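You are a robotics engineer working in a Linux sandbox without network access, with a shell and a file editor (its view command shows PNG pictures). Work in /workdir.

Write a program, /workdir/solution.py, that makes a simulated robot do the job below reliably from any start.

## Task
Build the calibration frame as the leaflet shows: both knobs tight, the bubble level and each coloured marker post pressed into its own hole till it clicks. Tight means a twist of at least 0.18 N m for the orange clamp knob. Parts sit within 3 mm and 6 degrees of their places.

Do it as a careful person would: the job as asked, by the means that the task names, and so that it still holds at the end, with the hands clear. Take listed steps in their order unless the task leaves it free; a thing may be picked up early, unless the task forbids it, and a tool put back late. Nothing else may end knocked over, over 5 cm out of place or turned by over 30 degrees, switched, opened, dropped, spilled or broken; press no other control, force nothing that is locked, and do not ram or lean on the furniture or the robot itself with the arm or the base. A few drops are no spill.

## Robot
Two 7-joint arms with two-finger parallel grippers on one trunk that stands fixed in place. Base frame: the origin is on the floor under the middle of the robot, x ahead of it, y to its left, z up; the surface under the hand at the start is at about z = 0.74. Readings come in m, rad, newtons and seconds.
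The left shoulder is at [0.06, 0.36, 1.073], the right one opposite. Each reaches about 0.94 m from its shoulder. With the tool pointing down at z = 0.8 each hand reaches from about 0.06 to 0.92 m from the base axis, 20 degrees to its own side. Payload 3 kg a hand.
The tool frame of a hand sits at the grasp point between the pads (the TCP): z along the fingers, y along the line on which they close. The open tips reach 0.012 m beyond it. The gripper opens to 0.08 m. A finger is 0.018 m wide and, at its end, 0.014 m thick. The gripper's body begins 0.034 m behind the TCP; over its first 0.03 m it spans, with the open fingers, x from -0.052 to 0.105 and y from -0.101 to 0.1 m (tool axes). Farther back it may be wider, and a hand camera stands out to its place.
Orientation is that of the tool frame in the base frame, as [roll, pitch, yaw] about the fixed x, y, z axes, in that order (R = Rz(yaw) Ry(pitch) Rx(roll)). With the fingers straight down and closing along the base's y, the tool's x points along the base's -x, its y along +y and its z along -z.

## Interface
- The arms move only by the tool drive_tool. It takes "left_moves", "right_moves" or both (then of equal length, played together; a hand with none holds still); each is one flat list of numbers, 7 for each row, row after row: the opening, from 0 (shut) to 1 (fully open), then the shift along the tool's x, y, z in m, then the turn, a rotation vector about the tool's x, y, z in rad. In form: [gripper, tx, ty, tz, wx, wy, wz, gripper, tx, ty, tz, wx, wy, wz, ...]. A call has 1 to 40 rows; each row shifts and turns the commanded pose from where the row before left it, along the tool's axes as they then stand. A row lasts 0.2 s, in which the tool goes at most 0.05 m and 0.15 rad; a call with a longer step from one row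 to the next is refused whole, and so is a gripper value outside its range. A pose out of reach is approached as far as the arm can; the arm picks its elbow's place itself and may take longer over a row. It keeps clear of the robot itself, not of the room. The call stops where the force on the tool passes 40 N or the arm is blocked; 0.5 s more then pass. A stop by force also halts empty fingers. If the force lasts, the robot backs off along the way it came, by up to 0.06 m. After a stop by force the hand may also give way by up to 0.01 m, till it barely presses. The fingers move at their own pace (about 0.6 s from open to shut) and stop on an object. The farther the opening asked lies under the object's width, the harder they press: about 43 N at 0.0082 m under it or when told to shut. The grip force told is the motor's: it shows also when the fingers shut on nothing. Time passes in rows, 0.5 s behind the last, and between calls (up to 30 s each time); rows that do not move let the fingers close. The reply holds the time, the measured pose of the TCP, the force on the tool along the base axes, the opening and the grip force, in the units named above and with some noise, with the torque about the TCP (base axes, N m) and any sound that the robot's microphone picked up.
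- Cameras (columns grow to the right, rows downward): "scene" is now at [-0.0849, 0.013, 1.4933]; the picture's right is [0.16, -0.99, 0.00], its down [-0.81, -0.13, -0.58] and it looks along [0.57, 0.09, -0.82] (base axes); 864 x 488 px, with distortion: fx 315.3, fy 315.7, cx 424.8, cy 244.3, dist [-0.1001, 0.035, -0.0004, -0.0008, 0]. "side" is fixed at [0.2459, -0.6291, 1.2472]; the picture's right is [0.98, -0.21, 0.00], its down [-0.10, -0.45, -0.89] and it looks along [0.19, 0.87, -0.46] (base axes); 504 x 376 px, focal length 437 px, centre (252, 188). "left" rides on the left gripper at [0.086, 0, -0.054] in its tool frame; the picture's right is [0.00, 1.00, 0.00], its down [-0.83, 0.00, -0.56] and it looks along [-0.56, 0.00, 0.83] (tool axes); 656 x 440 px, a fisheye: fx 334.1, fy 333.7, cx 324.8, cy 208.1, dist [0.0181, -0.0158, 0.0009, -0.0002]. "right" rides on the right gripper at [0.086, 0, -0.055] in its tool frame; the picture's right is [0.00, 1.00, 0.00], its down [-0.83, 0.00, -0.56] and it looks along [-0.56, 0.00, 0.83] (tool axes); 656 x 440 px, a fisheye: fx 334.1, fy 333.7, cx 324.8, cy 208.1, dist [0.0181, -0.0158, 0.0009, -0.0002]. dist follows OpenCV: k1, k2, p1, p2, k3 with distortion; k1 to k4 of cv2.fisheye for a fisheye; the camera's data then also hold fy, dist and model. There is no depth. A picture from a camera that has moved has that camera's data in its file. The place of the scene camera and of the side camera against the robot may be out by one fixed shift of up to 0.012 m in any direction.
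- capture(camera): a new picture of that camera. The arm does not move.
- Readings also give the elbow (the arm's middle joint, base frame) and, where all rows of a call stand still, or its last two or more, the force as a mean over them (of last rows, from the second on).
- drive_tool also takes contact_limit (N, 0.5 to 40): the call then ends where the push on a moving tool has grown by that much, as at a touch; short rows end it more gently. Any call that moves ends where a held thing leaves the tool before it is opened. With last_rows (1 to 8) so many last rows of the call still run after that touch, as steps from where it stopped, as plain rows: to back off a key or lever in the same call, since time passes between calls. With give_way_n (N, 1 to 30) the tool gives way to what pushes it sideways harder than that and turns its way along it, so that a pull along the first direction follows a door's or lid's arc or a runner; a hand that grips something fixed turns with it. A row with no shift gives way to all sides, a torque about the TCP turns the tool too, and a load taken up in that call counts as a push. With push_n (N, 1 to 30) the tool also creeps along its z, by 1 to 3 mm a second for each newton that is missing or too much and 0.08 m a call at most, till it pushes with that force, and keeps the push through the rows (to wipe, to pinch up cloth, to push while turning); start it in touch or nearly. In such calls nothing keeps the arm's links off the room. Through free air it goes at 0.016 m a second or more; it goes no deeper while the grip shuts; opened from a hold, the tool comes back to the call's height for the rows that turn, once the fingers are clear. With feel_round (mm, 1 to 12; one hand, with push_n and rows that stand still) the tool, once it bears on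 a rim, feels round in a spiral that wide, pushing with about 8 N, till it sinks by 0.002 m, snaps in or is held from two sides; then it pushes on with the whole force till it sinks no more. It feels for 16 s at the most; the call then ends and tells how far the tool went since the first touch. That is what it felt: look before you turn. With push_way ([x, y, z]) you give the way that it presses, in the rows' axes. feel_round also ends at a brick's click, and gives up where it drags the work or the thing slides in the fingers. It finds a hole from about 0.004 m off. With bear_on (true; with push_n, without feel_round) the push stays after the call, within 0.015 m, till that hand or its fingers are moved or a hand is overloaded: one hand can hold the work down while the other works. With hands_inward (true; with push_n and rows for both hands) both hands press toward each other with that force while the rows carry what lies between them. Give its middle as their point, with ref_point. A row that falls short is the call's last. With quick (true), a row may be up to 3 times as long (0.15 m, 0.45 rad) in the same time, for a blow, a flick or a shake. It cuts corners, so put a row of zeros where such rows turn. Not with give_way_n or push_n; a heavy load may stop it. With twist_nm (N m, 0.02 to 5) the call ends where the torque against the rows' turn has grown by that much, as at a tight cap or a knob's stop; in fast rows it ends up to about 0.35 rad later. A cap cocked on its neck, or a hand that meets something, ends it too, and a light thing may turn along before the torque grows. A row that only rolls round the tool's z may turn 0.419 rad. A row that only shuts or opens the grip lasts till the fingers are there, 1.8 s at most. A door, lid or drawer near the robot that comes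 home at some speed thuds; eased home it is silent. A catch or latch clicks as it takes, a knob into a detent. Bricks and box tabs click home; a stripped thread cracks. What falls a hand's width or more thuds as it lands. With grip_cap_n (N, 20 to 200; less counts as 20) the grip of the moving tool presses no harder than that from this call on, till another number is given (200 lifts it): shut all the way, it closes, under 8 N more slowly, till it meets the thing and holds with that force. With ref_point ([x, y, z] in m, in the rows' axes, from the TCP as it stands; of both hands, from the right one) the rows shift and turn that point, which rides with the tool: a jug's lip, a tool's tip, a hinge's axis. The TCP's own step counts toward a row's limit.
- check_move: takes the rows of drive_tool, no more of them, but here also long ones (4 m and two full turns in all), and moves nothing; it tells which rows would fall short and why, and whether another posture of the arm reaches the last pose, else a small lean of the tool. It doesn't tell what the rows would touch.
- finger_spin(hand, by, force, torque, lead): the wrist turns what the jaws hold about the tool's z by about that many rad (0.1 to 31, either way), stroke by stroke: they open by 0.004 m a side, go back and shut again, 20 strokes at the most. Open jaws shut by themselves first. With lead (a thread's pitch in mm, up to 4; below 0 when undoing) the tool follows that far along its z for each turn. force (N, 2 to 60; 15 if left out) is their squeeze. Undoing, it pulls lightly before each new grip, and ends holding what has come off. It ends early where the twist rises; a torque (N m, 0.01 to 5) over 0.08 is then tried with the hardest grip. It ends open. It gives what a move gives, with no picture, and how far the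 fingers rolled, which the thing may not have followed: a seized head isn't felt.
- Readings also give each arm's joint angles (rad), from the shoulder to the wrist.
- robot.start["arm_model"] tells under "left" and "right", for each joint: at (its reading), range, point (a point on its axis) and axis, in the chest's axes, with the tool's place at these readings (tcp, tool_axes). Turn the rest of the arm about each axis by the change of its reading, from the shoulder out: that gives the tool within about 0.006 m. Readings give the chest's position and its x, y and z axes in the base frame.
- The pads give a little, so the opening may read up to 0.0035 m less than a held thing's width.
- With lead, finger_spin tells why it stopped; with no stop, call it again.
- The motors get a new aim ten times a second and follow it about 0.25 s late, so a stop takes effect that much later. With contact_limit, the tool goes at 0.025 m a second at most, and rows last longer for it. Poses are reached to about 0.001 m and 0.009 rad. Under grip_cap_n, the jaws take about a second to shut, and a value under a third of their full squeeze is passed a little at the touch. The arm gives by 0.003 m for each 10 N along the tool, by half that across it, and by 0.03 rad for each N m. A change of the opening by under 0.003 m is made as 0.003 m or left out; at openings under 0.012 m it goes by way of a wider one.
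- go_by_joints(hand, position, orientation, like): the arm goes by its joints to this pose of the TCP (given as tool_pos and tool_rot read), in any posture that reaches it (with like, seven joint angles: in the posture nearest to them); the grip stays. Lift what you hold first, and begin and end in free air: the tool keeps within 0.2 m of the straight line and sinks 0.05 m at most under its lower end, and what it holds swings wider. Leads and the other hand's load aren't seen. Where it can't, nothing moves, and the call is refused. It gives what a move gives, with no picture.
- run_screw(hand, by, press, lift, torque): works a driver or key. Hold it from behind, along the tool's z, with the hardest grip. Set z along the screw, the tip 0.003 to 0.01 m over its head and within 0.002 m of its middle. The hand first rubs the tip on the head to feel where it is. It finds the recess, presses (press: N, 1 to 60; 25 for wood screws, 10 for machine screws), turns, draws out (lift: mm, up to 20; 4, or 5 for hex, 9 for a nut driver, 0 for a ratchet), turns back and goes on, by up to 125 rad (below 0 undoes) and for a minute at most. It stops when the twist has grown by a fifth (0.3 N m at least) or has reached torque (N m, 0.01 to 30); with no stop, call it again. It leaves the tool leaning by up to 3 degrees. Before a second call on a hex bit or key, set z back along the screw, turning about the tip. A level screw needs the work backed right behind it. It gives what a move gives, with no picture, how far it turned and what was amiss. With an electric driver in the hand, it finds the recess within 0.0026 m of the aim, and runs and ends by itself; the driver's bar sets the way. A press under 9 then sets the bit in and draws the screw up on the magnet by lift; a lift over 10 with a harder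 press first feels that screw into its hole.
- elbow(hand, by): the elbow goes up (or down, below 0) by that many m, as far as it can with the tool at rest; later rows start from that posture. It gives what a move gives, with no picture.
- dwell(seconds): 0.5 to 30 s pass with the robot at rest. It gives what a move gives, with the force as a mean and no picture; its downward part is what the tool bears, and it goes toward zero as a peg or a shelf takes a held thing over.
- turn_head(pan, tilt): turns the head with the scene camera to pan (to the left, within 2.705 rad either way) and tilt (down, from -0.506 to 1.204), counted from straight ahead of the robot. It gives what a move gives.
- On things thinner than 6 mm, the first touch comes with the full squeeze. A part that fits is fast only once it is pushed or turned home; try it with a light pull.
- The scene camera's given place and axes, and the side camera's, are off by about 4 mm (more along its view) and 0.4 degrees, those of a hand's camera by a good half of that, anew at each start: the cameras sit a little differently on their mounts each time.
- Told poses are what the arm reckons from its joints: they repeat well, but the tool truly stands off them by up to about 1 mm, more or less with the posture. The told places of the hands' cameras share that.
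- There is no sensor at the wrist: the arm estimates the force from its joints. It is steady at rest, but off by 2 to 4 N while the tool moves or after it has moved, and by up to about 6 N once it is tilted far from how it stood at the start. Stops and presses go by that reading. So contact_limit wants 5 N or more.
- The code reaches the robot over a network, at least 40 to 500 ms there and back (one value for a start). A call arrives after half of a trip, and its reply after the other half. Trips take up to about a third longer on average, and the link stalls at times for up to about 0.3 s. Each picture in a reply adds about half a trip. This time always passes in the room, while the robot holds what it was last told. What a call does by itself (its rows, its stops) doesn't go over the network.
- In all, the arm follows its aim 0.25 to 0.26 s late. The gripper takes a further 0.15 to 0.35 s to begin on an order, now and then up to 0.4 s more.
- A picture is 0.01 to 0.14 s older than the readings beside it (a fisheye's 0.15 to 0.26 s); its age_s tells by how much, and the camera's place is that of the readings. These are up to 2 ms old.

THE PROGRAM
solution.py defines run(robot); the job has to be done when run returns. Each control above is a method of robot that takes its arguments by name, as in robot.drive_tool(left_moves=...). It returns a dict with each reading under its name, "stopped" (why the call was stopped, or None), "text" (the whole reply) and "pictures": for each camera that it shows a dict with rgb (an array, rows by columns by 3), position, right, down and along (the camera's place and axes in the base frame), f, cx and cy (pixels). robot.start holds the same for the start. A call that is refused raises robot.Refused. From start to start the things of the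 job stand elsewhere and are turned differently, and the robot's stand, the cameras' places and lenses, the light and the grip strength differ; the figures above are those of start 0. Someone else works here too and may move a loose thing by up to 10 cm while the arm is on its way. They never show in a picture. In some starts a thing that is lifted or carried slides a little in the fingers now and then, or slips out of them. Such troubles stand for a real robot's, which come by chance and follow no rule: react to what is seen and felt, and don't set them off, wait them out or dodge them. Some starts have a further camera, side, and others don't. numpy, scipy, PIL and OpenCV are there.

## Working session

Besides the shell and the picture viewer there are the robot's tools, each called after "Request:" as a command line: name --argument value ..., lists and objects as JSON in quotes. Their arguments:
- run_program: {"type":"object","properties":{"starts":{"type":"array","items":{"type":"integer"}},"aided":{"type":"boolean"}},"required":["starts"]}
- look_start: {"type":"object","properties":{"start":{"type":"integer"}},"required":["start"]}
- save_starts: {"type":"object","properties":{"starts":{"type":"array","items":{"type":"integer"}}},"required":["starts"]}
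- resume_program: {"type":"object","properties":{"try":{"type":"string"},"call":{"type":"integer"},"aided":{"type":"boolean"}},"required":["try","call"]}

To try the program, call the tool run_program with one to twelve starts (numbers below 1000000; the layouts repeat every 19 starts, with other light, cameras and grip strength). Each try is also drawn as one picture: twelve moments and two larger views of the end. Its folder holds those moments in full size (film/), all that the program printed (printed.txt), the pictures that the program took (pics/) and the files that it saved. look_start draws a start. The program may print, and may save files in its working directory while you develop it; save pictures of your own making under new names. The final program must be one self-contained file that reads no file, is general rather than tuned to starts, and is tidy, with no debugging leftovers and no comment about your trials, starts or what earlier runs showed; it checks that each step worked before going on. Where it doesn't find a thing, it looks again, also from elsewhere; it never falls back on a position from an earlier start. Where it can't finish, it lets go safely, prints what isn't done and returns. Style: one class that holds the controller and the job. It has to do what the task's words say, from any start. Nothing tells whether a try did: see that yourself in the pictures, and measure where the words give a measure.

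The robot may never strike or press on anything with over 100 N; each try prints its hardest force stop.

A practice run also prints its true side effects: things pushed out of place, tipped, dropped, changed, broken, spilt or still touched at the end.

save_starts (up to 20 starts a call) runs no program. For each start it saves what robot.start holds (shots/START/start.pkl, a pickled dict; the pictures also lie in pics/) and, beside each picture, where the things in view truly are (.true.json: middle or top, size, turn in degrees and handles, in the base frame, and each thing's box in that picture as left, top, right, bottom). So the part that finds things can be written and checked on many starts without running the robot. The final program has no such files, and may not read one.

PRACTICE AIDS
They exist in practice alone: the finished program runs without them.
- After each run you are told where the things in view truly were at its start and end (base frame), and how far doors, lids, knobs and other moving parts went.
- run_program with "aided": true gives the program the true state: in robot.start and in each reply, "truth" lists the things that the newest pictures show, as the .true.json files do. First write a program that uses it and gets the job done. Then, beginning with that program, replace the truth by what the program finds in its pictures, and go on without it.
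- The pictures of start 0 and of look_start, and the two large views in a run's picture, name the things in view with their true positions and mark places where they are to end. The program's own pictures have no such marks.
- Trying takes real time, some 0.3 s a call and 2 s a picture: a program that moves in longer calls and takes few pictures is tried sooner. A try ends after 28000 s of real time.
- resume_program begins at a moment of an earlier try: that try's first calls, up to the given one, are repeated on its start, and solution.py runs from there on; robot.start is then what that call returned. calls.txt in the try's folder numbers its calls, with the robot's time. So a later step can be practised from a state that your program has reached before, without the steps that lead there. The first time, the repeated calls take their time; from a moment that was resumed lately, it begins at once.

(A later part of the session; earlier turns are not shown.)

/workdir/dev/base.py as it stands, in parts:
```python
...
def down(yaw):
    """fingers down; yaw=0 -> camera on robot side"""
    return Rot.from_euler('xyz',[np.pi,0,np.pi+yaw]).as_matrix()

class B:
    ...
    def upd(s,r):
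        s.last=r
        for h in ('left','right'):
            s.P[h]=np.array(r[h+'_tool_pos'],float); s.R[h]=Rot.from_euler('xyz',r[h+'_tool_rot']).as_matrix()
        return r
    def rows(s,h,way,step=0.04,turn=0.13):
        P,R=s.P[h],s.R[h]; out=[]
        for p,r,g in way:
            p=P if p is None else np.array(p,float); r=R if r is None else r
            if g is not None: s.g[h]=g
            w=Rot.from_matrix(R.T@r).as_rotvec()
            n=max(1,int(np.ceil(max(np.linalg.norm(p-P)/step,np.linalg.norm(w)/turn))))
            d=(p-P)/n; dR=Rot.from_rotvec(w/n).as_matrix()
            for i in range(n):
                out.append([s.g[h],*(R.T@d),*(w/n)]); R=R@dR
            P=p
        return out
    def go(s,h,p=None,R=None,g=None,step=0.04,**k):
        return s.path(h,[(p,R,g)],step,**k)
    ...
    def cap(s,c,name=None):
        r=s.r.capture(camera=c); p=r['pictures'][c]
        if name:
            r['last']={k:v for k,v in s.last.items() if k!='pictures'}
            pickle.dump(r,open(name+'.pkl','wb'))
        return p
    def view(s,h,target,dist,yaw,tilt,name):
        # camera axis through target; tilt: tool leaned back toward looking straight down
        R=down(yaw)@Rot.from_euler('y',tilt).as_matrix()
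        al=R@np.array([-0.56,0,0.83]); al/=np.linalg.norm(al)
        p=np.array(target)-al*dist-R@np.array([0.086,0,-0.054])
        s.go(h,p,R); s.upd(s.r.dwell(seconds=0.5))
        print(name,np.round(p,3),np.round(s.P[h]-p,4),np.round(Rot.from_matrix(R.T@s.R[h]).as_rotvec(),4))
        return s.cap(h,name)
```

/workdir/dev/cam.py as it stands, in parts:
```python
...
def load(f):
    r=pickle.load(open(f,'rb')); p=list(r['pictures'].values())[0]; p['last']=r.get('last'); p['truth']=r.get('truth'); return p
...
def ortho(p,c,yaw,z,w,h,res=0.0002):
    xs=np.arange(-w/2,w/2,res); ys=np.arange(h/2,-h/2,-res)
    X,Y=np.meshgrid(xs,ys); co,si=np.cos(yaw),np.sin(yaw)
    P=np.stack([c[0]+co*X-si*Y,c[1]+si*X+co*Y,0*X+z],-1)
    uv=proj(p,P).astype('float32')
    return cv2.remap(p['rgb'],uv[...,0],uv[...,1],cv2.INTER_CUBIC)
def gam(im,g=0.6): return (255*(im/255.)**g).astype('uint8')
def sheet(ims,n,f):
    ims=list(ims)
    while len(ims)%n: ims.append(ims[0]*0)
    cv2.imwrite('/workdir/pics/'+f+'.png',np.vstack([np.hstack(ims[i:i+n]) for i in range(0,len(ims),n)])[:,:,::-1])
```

View /workdir/pics/o1.png

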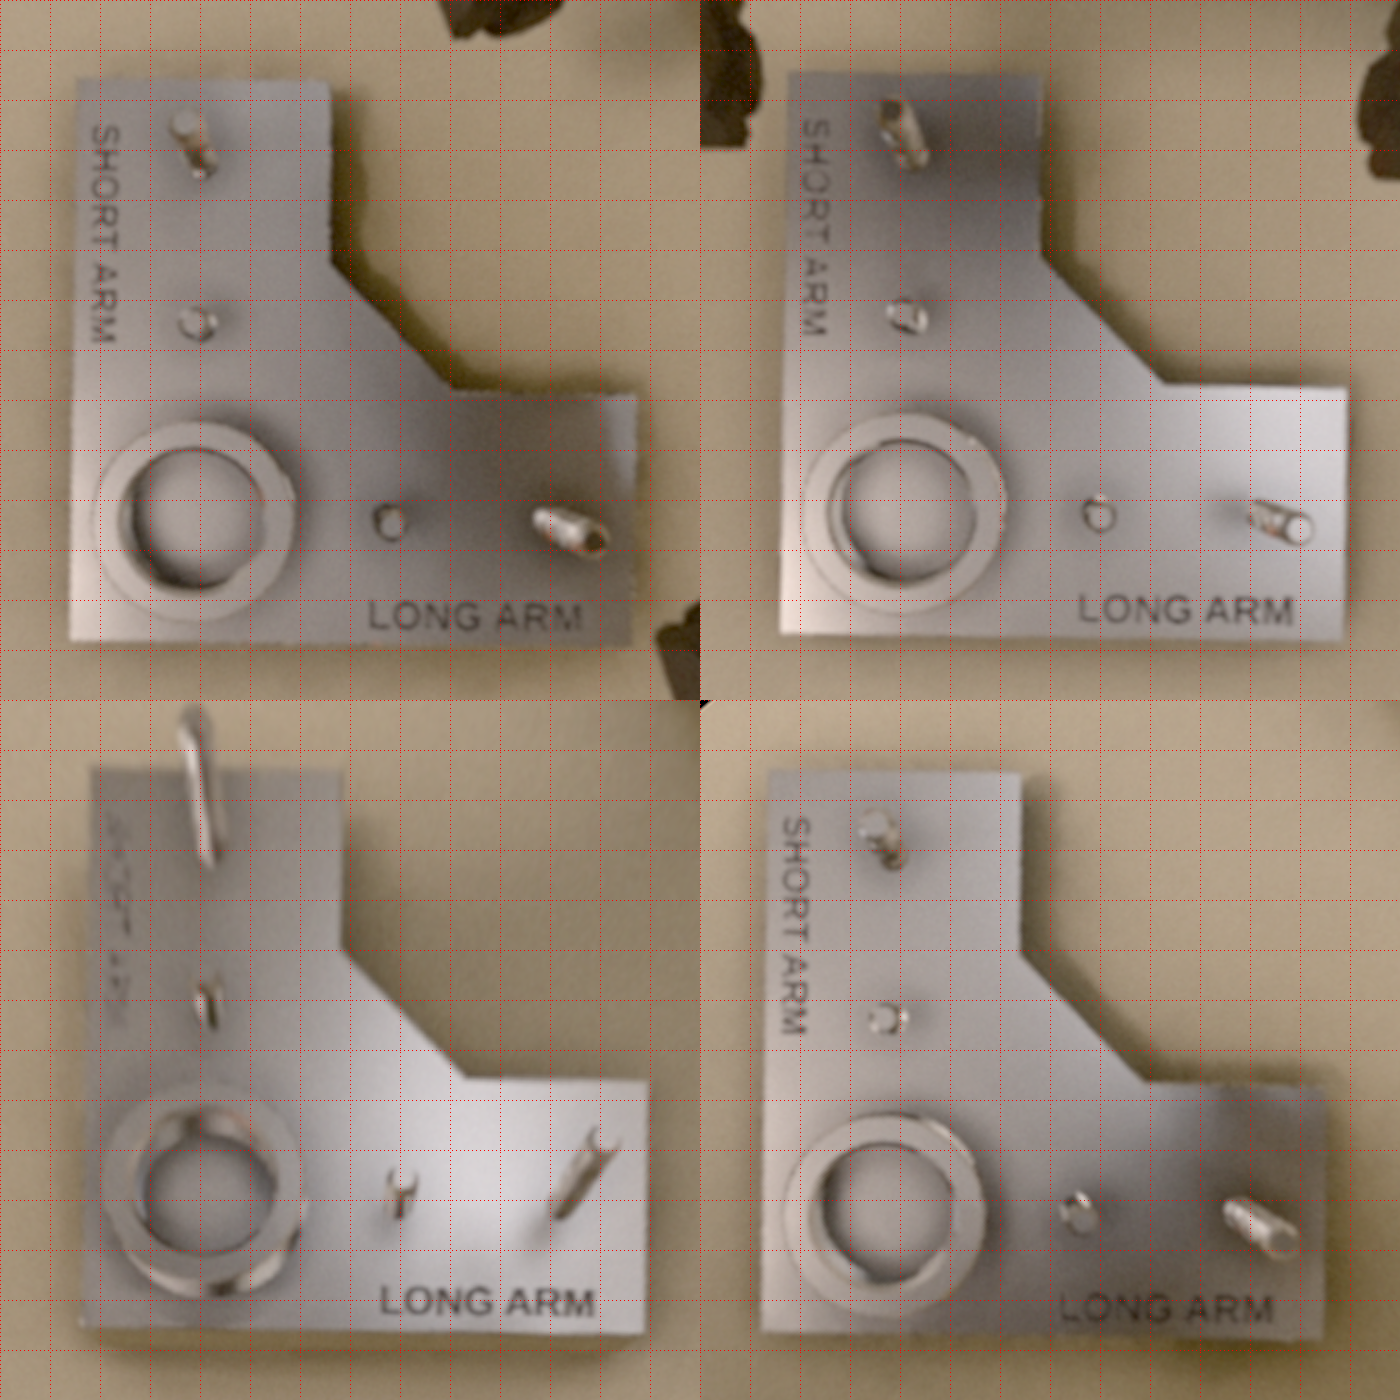

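```bash
cd /workdir/dev; cat >> cam.py <<'EOF'
def grid(im,step=50):
    im=im.copy()
    for k in range(0,im.shape[1],step): im[::4,k]=(255,0,0)
    for k in range(0,im.shape[0],step): im[k,::4]=(255,0,0)
    return im
EOF
python3 -c "
from cam import *
import glob
fs=sorted(glob.glob('../runs/004_start0/sho*.pkl'))
a=[grid(gam(ortho(load(fs[i]),[0.581,0.203],np.radians(93),0.766,0.26,0.06),0.45)) for i in [1,2,0]]
fs=sorted(glob.glob('../runs/004_start0/lon*.pkl'))
a+=[grid(gam(ortho(load(fs[i]),[0.497,0.421],np.radians(-169),0.766,0.26,0.06),0.45)) for i in [2,3]]
sheet(a,1,'o1')
"
```

```text
(no output)
```

View /workdir/pics/o1.png

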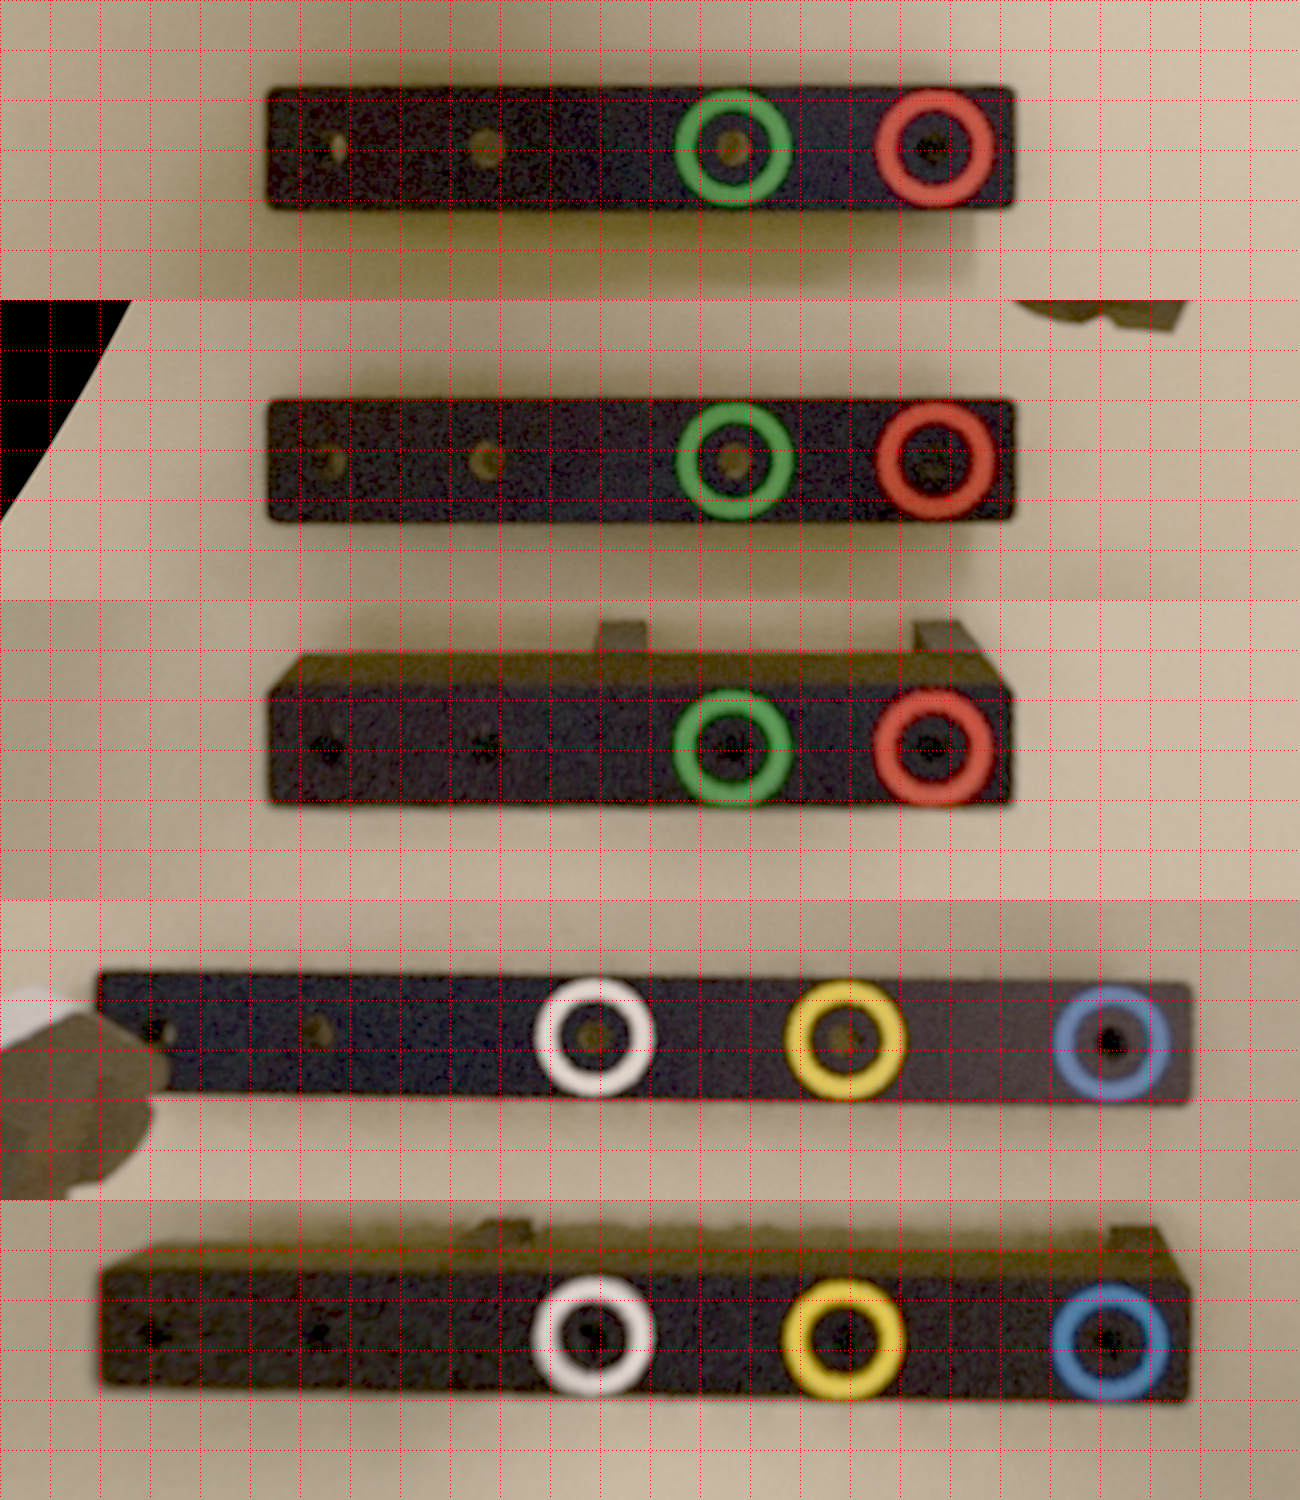

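View /workdir/pics/small.png

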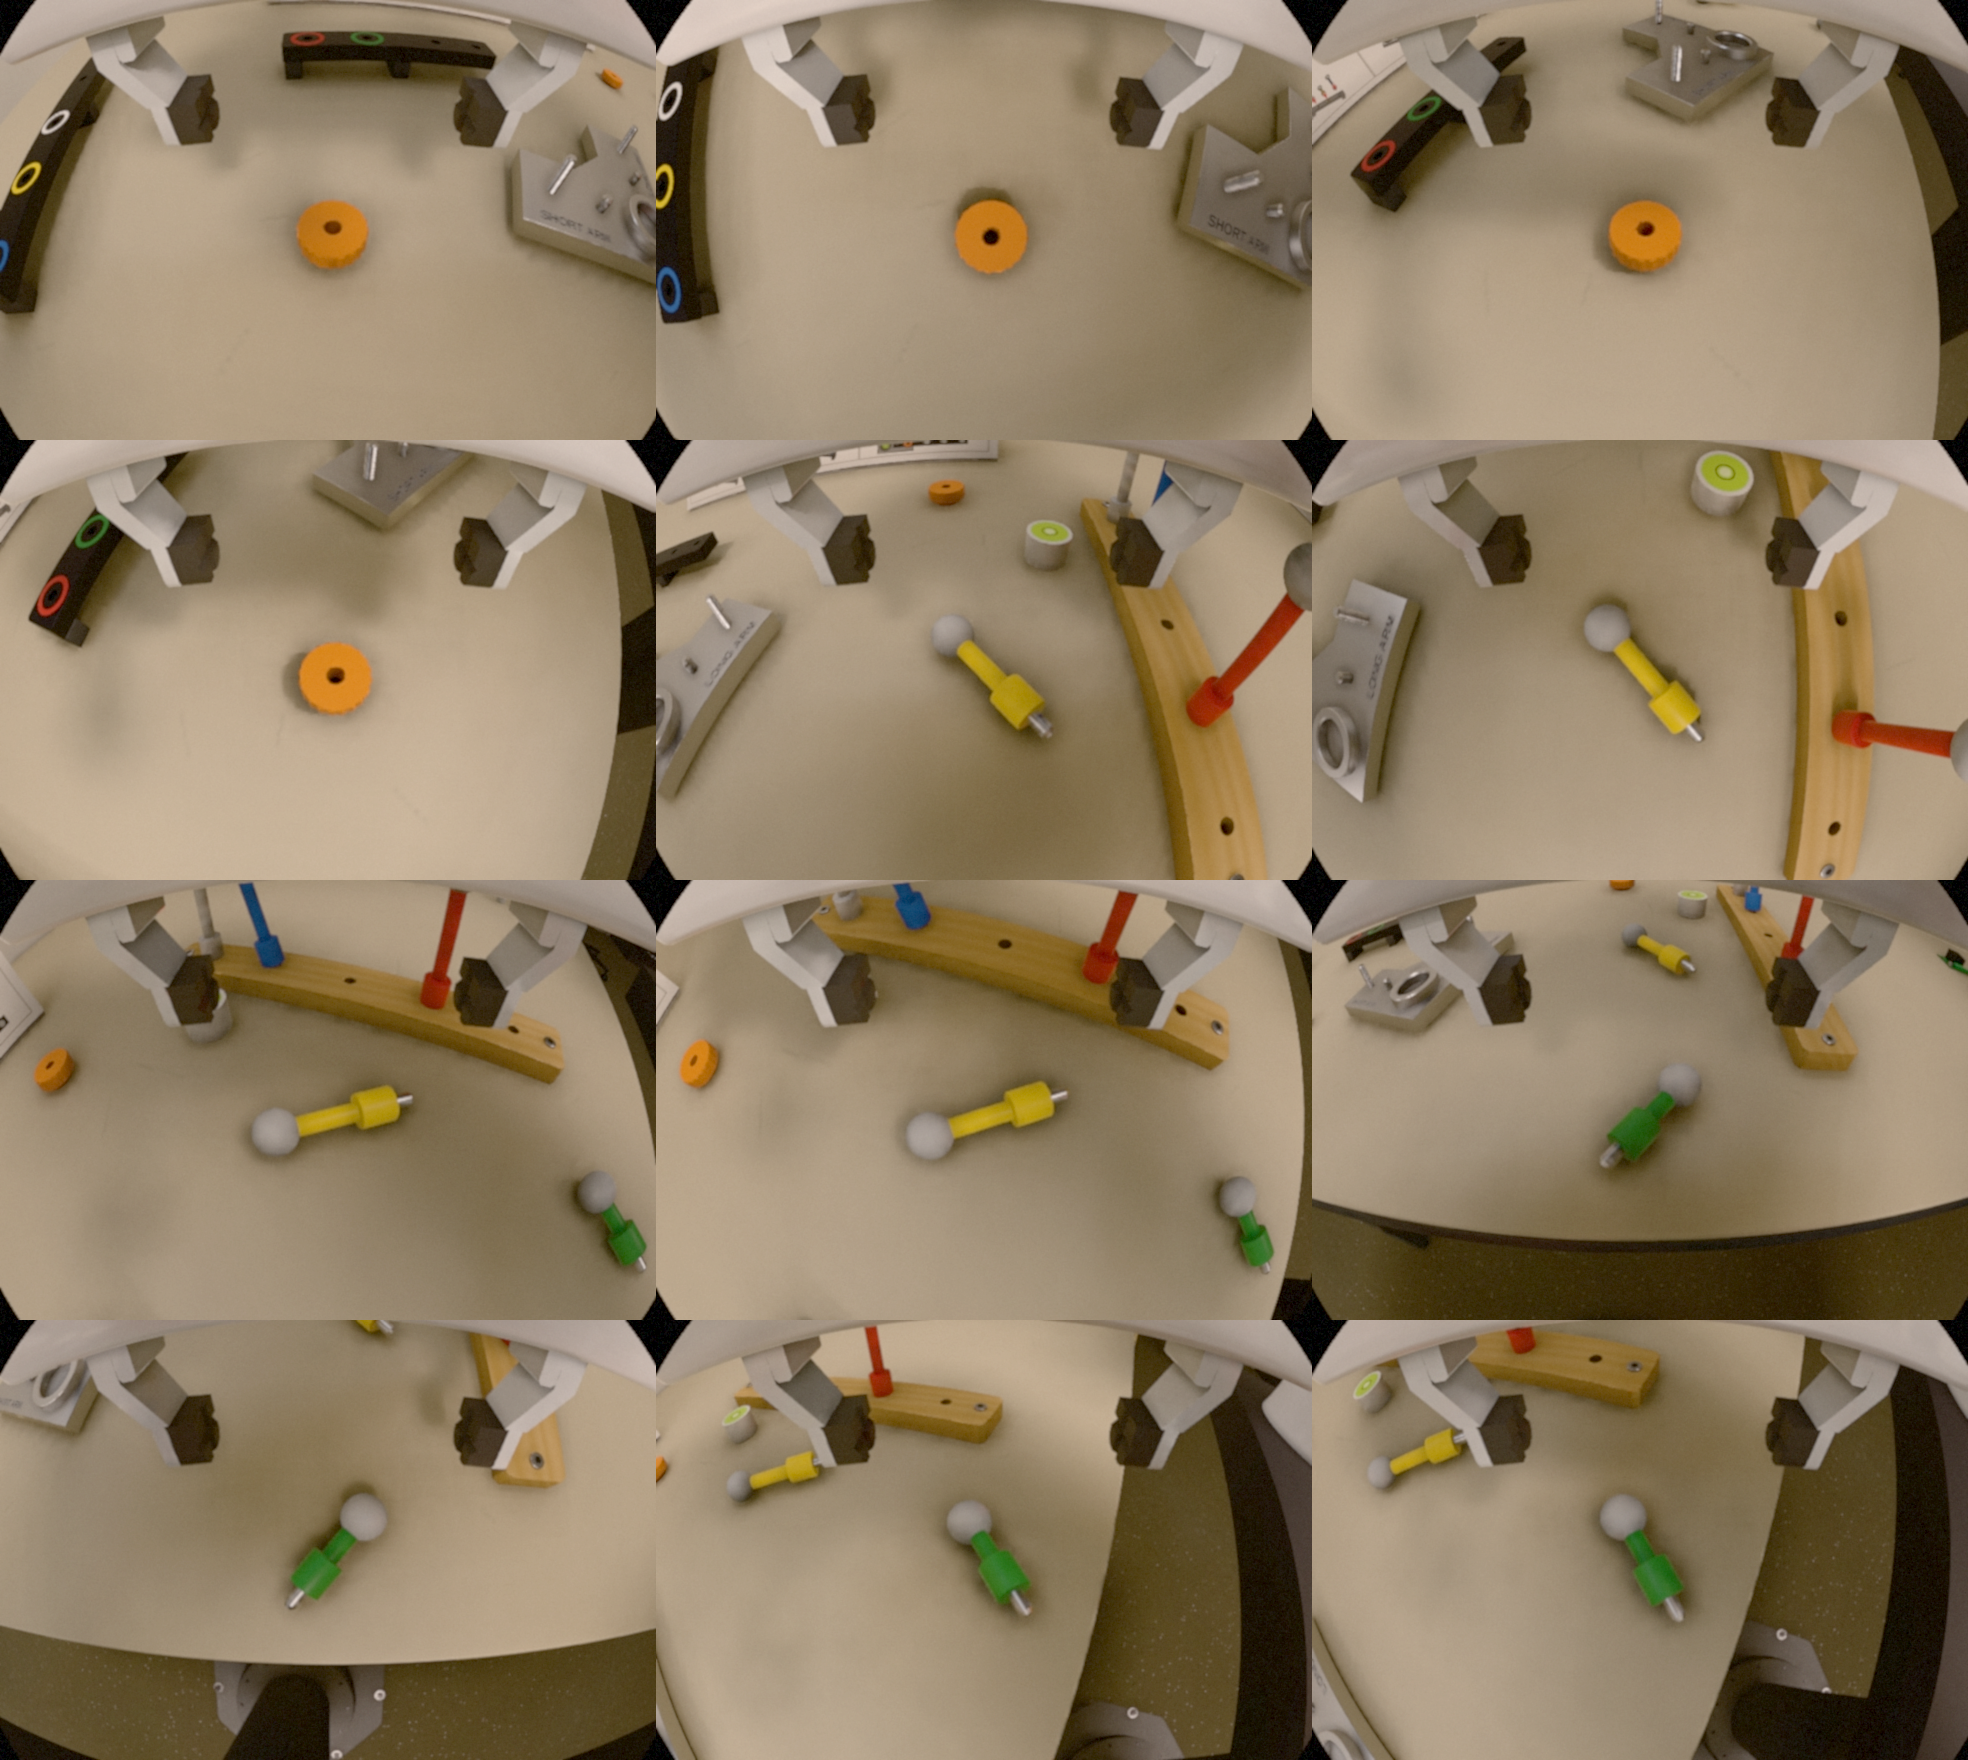

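```bash
cd /workdir; python3 -c "
import cv2,numpy as np
ims=[cv2.resize(cv2.imread(f'/workdir/shots/{s}/pics/000_right.png')[::-1,::-1],None,fx=0.6,fy=0.6,interpolation=cv2.INTER_AREA) for s in range(19)]+[cv2.resize(cv2.imread(f'/workdir/shots/{s}/pics/000_left.png')[::-1,::-1],None,fx=0.6,fy=0.6,interpolation=cv2.INTER_AREA) for s in [0,3,5,7,9,11]]
cv2.imwrite('pics/hands.png',np.vstack([np.hstack(ims[i:i+5]) for i in range(0,25,5)]))
ims=[cv2.resize(cv2.imread(f'/workdir/shots/{s}/pics/000_scene.png')[30:380,150:750],None,fx=0.8,fy=0.8,interpolation=cv2.INTER_AREA) for s in range(19)]
ims.append(ims[0]*0)
cv2.imwrite('pics/scenes.png',np.vstack([np.hstack(ims[i:i+4]) for i in range(0,20,4)]))
"
```

```text
(no output)
```

View /workdir/pics/hands.png

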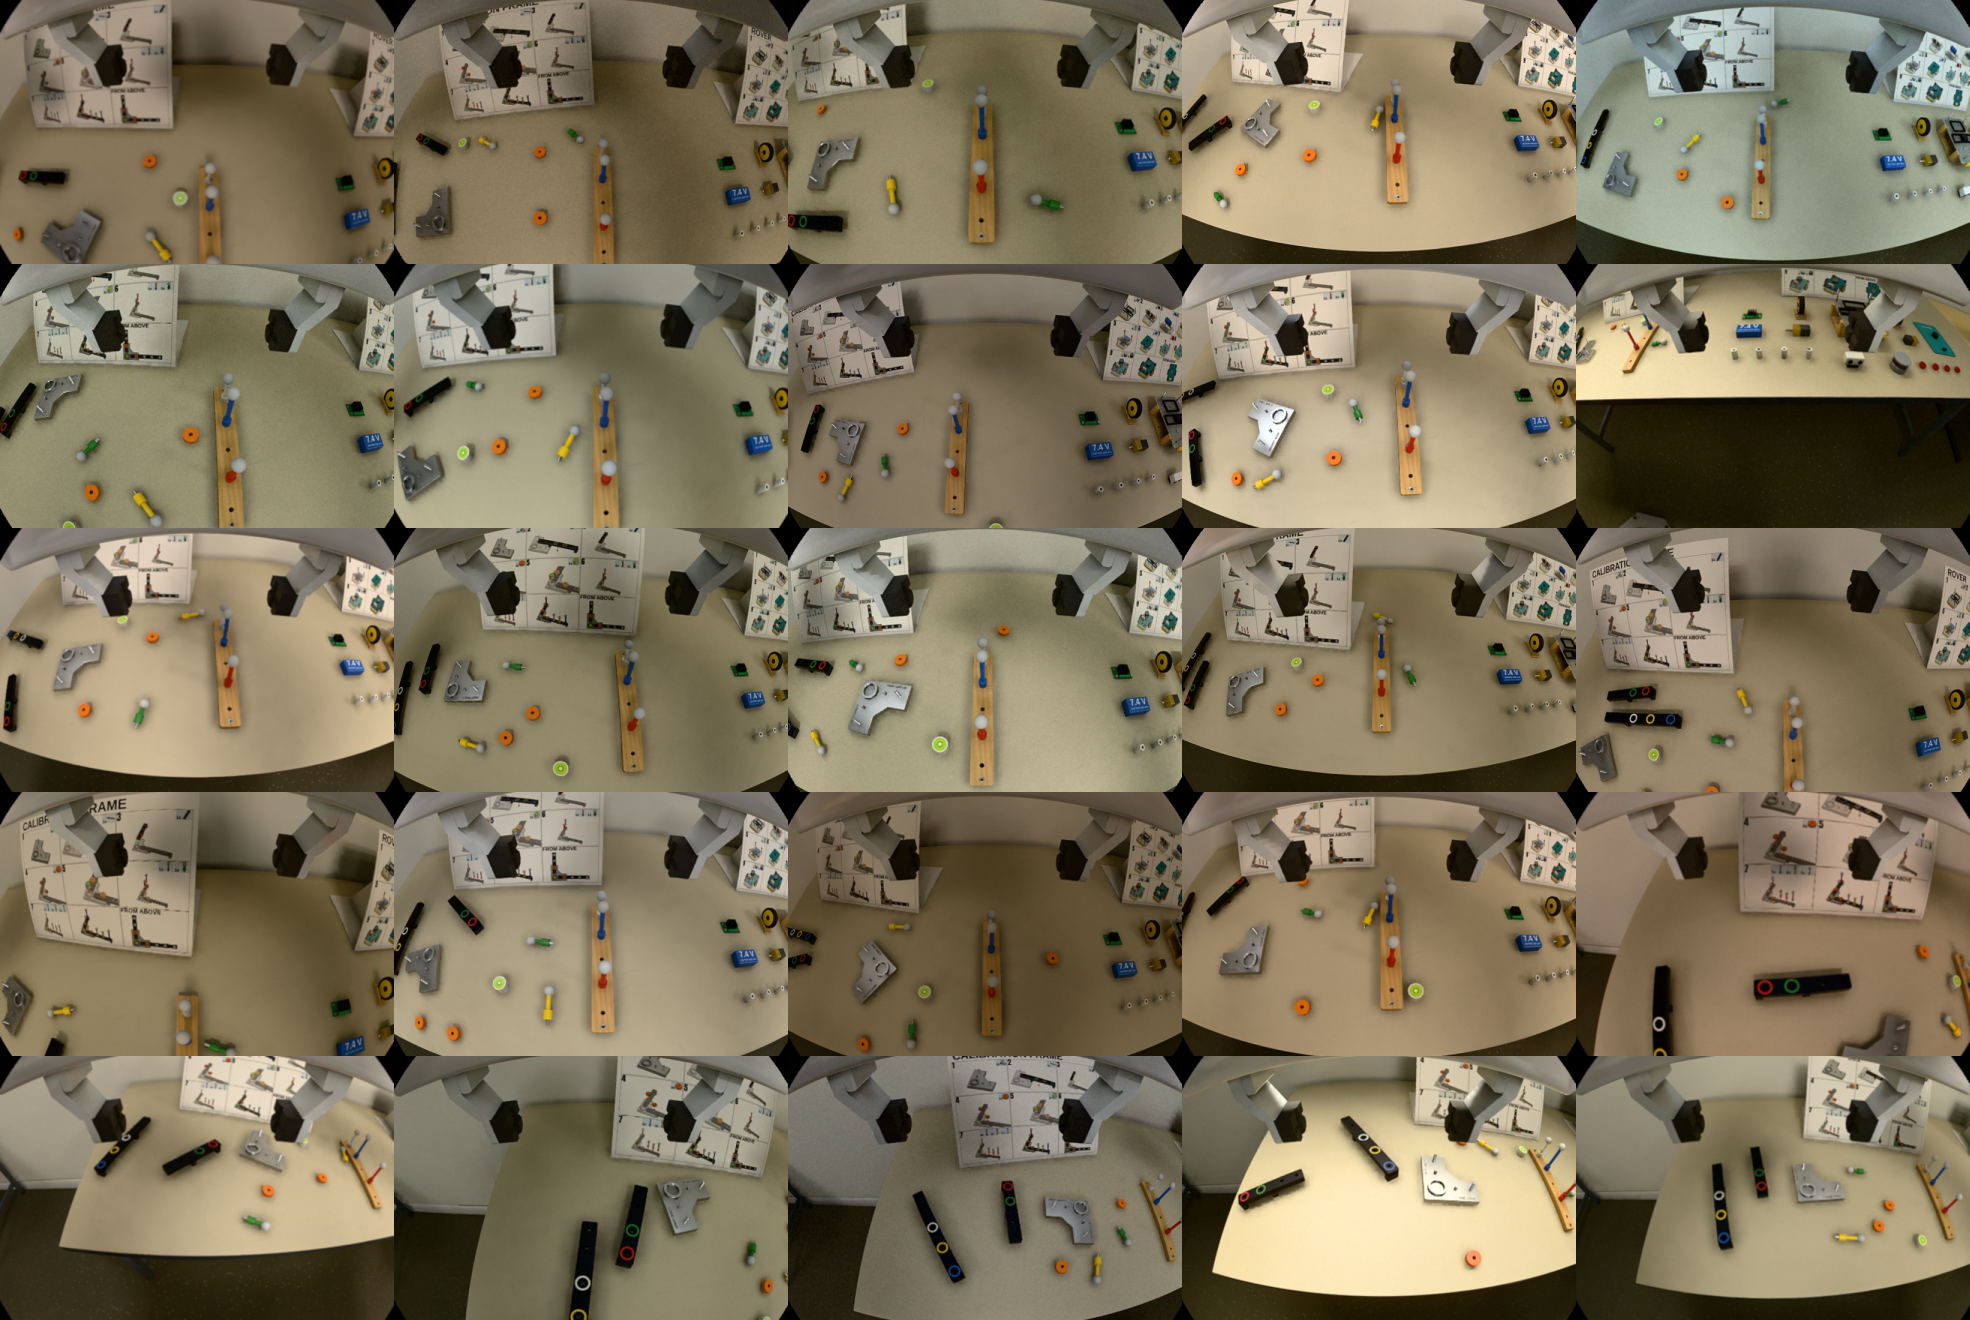

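View /workdir/pics/scenes.png

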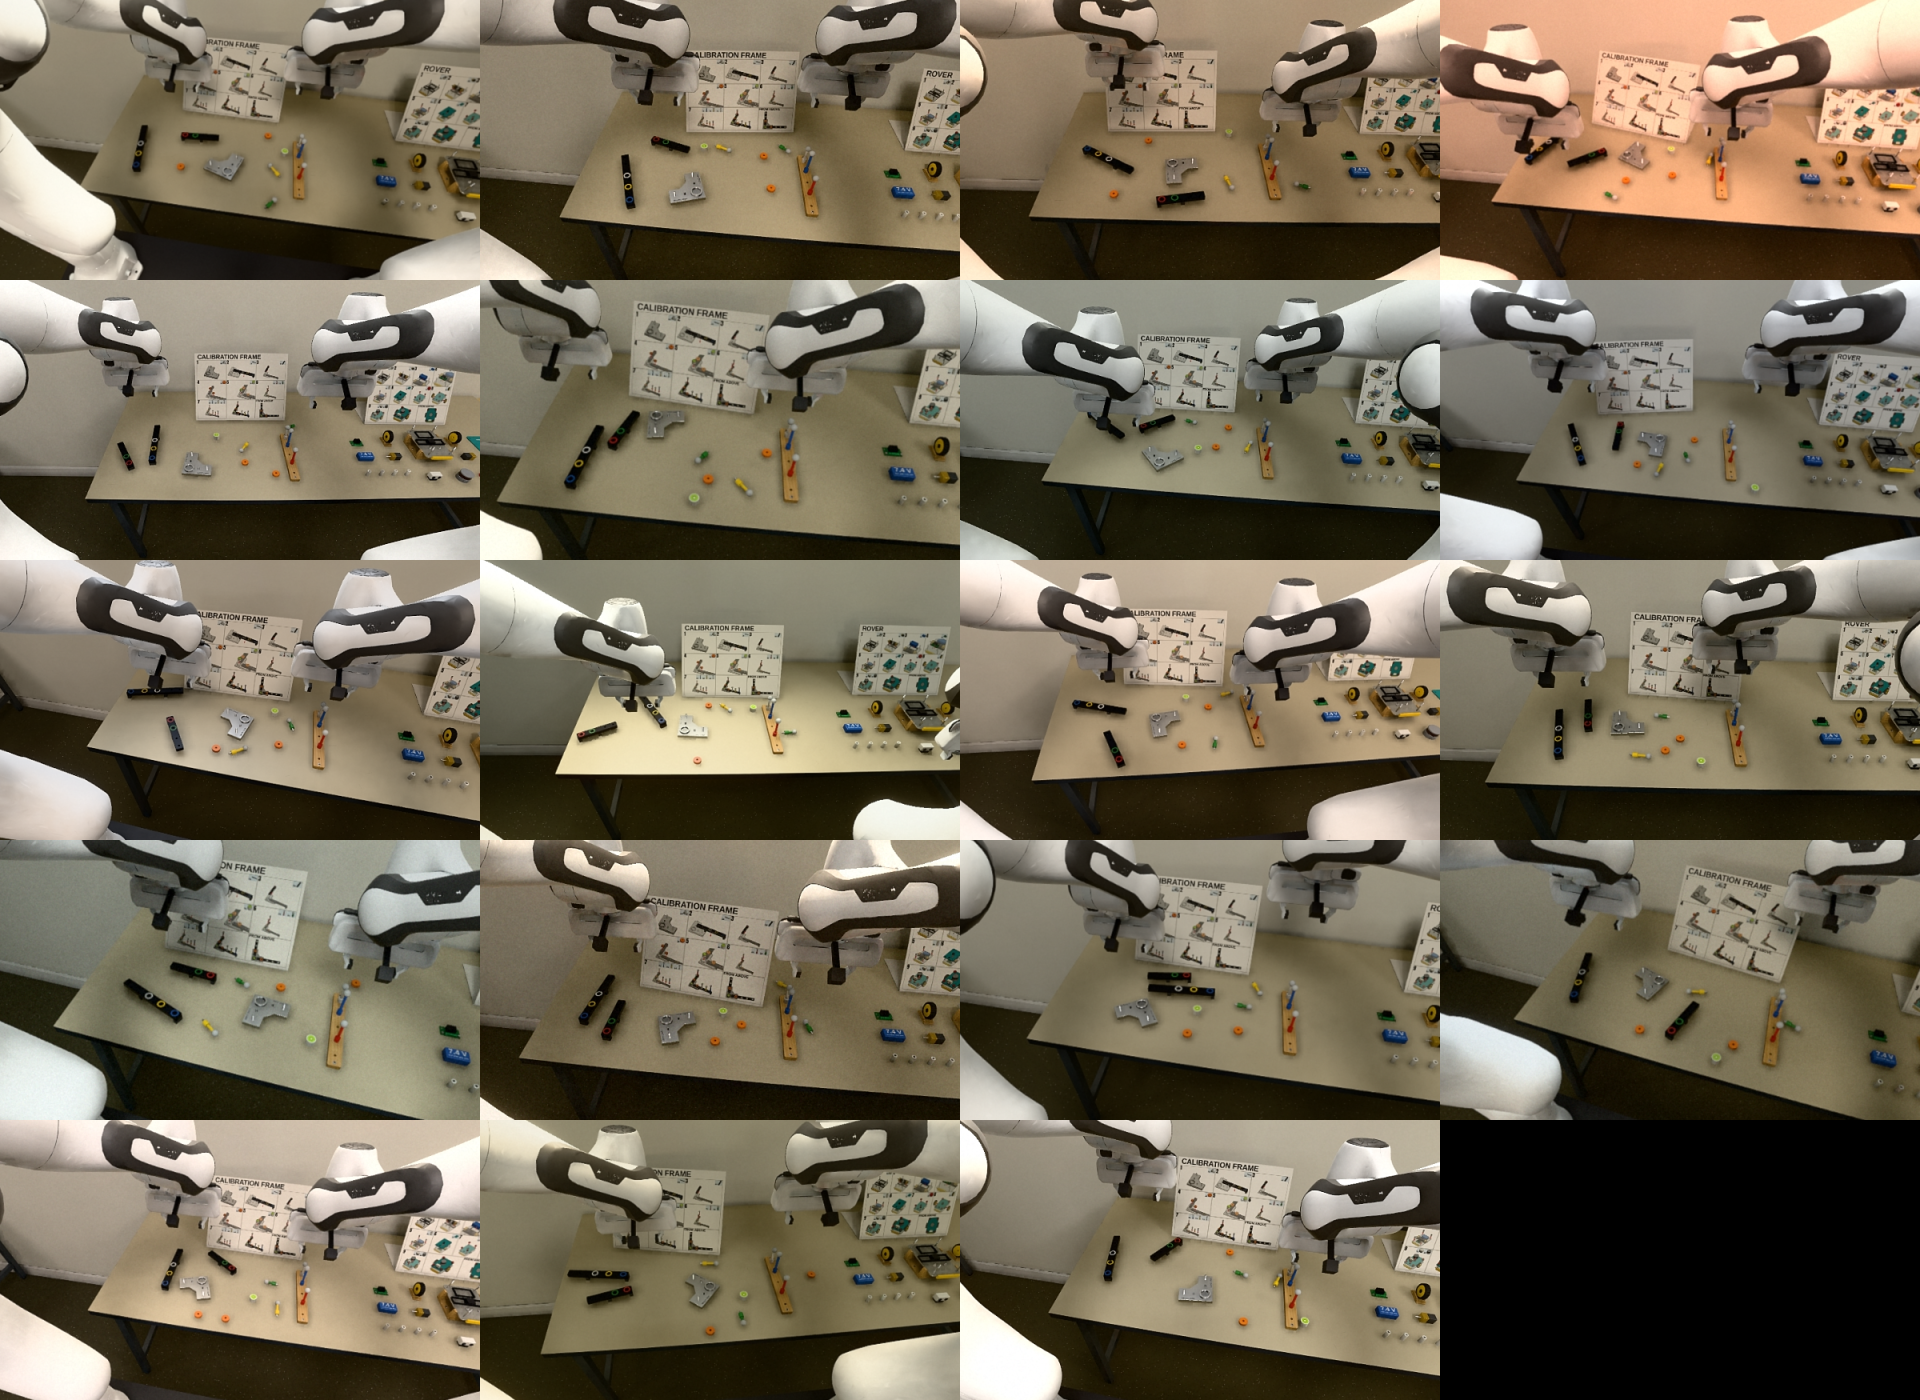

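```bash
cd /workdir; python3 - <<'EOF'
s=open('dev/base.py').read()
s=s.replace("""        for h in ('left','right'):
            s.P[h]=np.array(r[h+'_tool_pos'],float); s.R[h]=Rot.from_euler('xyz',r[h+'_tool_rot']).as_matrix()
        return r""","""        for h in ('left','right'):
            s.Pm[h]=np.array(r[h+'_tool_pos'],float); s.Rm[h]=Rot.from_euler('xyz',r[h+'_tool_rot']).as_matrix()
            if np.linalg.norm(s.Pm[h]-s.P[h])>0.004 or Rot.from_matrix(s.Rm[h].T@s.R[h]).magnitude()>0.03:
                print('resync',h,np.round(s.Pm[h]-s.P[h],4)); s.P[h]=s.Pm[h].copy(); s.R[h]=s.Rm[h].copy()
        return r""")
s=s.replace("s.n=0","s.n=0; s.Pm={}; s.Rm={}")
s=s.replace("""            P=p
        return out""","""            P=p
        s.P[h],s.R[h]=P,R
        return out""")
s=s.replace("np.round(s.P[h]-p,4),np.round(Rot.from_matrix(R.T@s.R[h])","np.round(s.Pm[h]-p,4),np.round(Rot.from_matrix(R.T@s.Rm[h])")
open('dev/base.py','w').write(s)
EOF
cat dev/base.py > solution.py; cat >> solution.py <<'EOF'
def run(robot):
    b=B(robot)
    b.go('left',[0.45,0.35,1.1],down(0))
    h='right'
    k=0
    for nm,t,d,vs in [('red',[0.447,-0.18,0.79],0.2,[(0,0),(1.2,0),(-1.2,0),(1.57,-0.5)]),('whi',[0.567,-0.18,0.79],0.21,[(0,0),(1.2,0),(-1.2,0),(1.57,-0.5)]),('lev',[0.559,-0.128,0.755],0.235,[(0,0),(0,0.5),(-1.2,0),(1.2,0.3)])]:
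        for yaw,tilt in vs:
            b.view(h,t,d,yaw,tilt,f'{nm}_{k:02d}'); k+=1
        b.go(h,b.P[h]+[0,0,0.08]); b.go(h,None,down(0))
    # look at left gripper with right camera
    b.go(h,[0.45,-0.25,1.05],down(0))
    b.go('left',[0.45,0.12,1.0],down(0))
    R=down(np.pi/2)@Rot.from_euler('y',-0.9).as_matrix()
    b.go(h,[0.45,-0.10,1.08],R)
    for i,(yaw,g) in enumerate([(0,1),(-np.pi/2,1),(-np.pi/2,0.25),(-np.pi/2,0),(np.pi/2,0.5)]):
        b.go('left',None,down(yaw),g); b.upd(robot.dwell(seconds=1.5))
        b.cap(h,f'grip_{i}'); b.cap('left',f'own_{i}')
        if i<2: b.cap('side',f'side_{i}')
    b.go(h,[0.45,-0.35,1.1],down(0))
    b.go('left',[0.62,0.42,1.0],down(-1.2),1); b.upd(robot.dwell(seconds=1.5)); b.cap('left','leafside')
EOF
```

```text
(no output)
```

Request:
run_program --starts '[0]' --aided true

```text
start 0: the program ran to its end; ended at 108 s after 72 calls; force stops 0; side effects: none; picture: runs/005_start0/film.png
truly, at the start (base frame, m): steel corner piece middle [0.472, 0.091, 0.758], turned -19.0 degrees; long frame arm middle [0.497, 0.421, 0.753], turned -169.0 degrees; short frame arm middle [0.581, 0.203, 0.753], turned 93.0 degrees; orange clamp knob middle [0.638, -0.062, 0.746], turned -18.0 degrees; orange clamp knob middle [0.433, 0.245, 0.746], turned 123.0 degrees; bubble level middle [0.559, -0.128, 0.75], turned 56.0 degrees; yellow marker post middle [0.47, -0.094, 0.748], turned -140.0 degrees; red marker post middle [0.447, -0.18, 0.791], turned 180.0 degrees; green marker post middle [0.333, -0.087, 0.748], turned 146.0 degrees; blue marker post middle [0.543, -0.18, 0.797], turned 180.0 degrees; white marker post middle [0.591, -0.18, 0.785], turned 180.0 degrees; calibration frame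 leaflet middle [0.829, 0.103, 0.873], turned -92.0 degrees
truly, at the end (base frame, m): steel corner piece middle [0.472, 0.091, 0.758], turned -19.0 degrees; long frame arm middle [0.497, 0.421, 0.753], turned -169.0 degrees; short frame arm middle [0.581, 0.203, 0.753], turned 93.0 degrees; orange clamp knob middle [0.638, -0.062, 0.746], turned -18.0 degrees; orange clamp knob middle [0.433, 0.245, 0.746], turned 123.0 degrees; bubble level middle [0.559, -0.128, 0.75], turned 56.0 degrees; yellow marker post middle [0.47, -0.094, 0.748], turned -140.0 degrees; red marker post middle [0.447, -0.18, 0.791], turned 180.0 degrees; green marker post middle [0.333, -0.087, 0.748], turned 146.0 degrees; blue marker post middle [0.543, -0.18, 0.797], turned 180.0 degrees; white marker post middle [0.591, -0.18, 0.785], turned 180.0 degrees; white spacer middle [0.395, -0.475, 0.753], turned -90.0 degrees; battery pack middle [0.485, -0.5, 0.751], turned -90.0 degrees; white spacer middle [0.395, -0.53, 0.753], turned -90.0 degrees; motor board middle [0.575, -0.5, 0.749], turned -90.0 degrees; calibration frame leaflet middle [0.829, 0.103, 0.873], turned -92.0 degrees
red_00 [ 0.421 -0.18   0.902] [-0.0002  0.0005 -0.0002] [-0.0006 -0.      0.0016]
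red_01 [ 0.438 -0.204  0.902] [-0.0006  0.0008 -0.0003] [ 0.0016  0.002  -0.0006]
red_02 [ 0.438 -0.156  0.902] [-0.0003  0.0005  0.0003] [-0.0016  0.     -0.0024]
red_03 [ 0.447 -0.256  0.876] [-0.0002  0.0008 -0.0002] [ 0.0033  0.003  -0.0005]
whi_04 [ 0.536 -0.18   0.91 ] [-0.0004  0.001  -0.0002] [ 0.0036 -0.003   0.0006]
whi_05 [ 0.556 -0.209  0.91 ] [-0.0001  0.0004  0.0003] [-0.0006 -0.002   0.0014]
whi_06 [ 0.556 -0.151  0.91 ] [-0.0003  0.0006 -0.0005] [ 0.0016 -0.002  -0.0004]
whi_07 [ 0.567 -0.265  0.88 ] [-0.0002  0.0006 -0.0004] [ 0.0023 -0.     -0.0023]
lev_08 [ 0.514 -0.128  0.896] [-0.0005  0.0009 -0.0001] [-0.0004 -0.002   0.0016]
lev_09 [ 0.587 -0.128  0.9  ] [ 0.0003  0.0008 -0.0006] [ 0.0053 -0.003   0.0005]
lev_10 [ 0.543 -0.086  0.896] [ 0.0001  0.0009 -0.0006] [-0.0016 -0.002  -0.0024]
lev_11 [ 0.558 -0.13   0.903] [-0.0004  0.0014 -0.0001] [0.0032 0.004  0.0013]
```

```bash
cd /workdir/dev; python3 -c "
from cam import *
import glob
D='../runs/005_start0/'
sheet([gam(load(f)['rgb'][::-1,::-1]) for n in ['red','whi','lev'] for f in sorted(glob.glob(f'{D}{n}*.pkl'))],3,'small')
sheet([gam(load(f)['rgb'][::-1,::-1]) for n in ['grip','own','leaf'] for f in sorted(glob.glob(f'{D}{n}*.pkl'))],3,'grip')
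"
```

```text
(no output)
```

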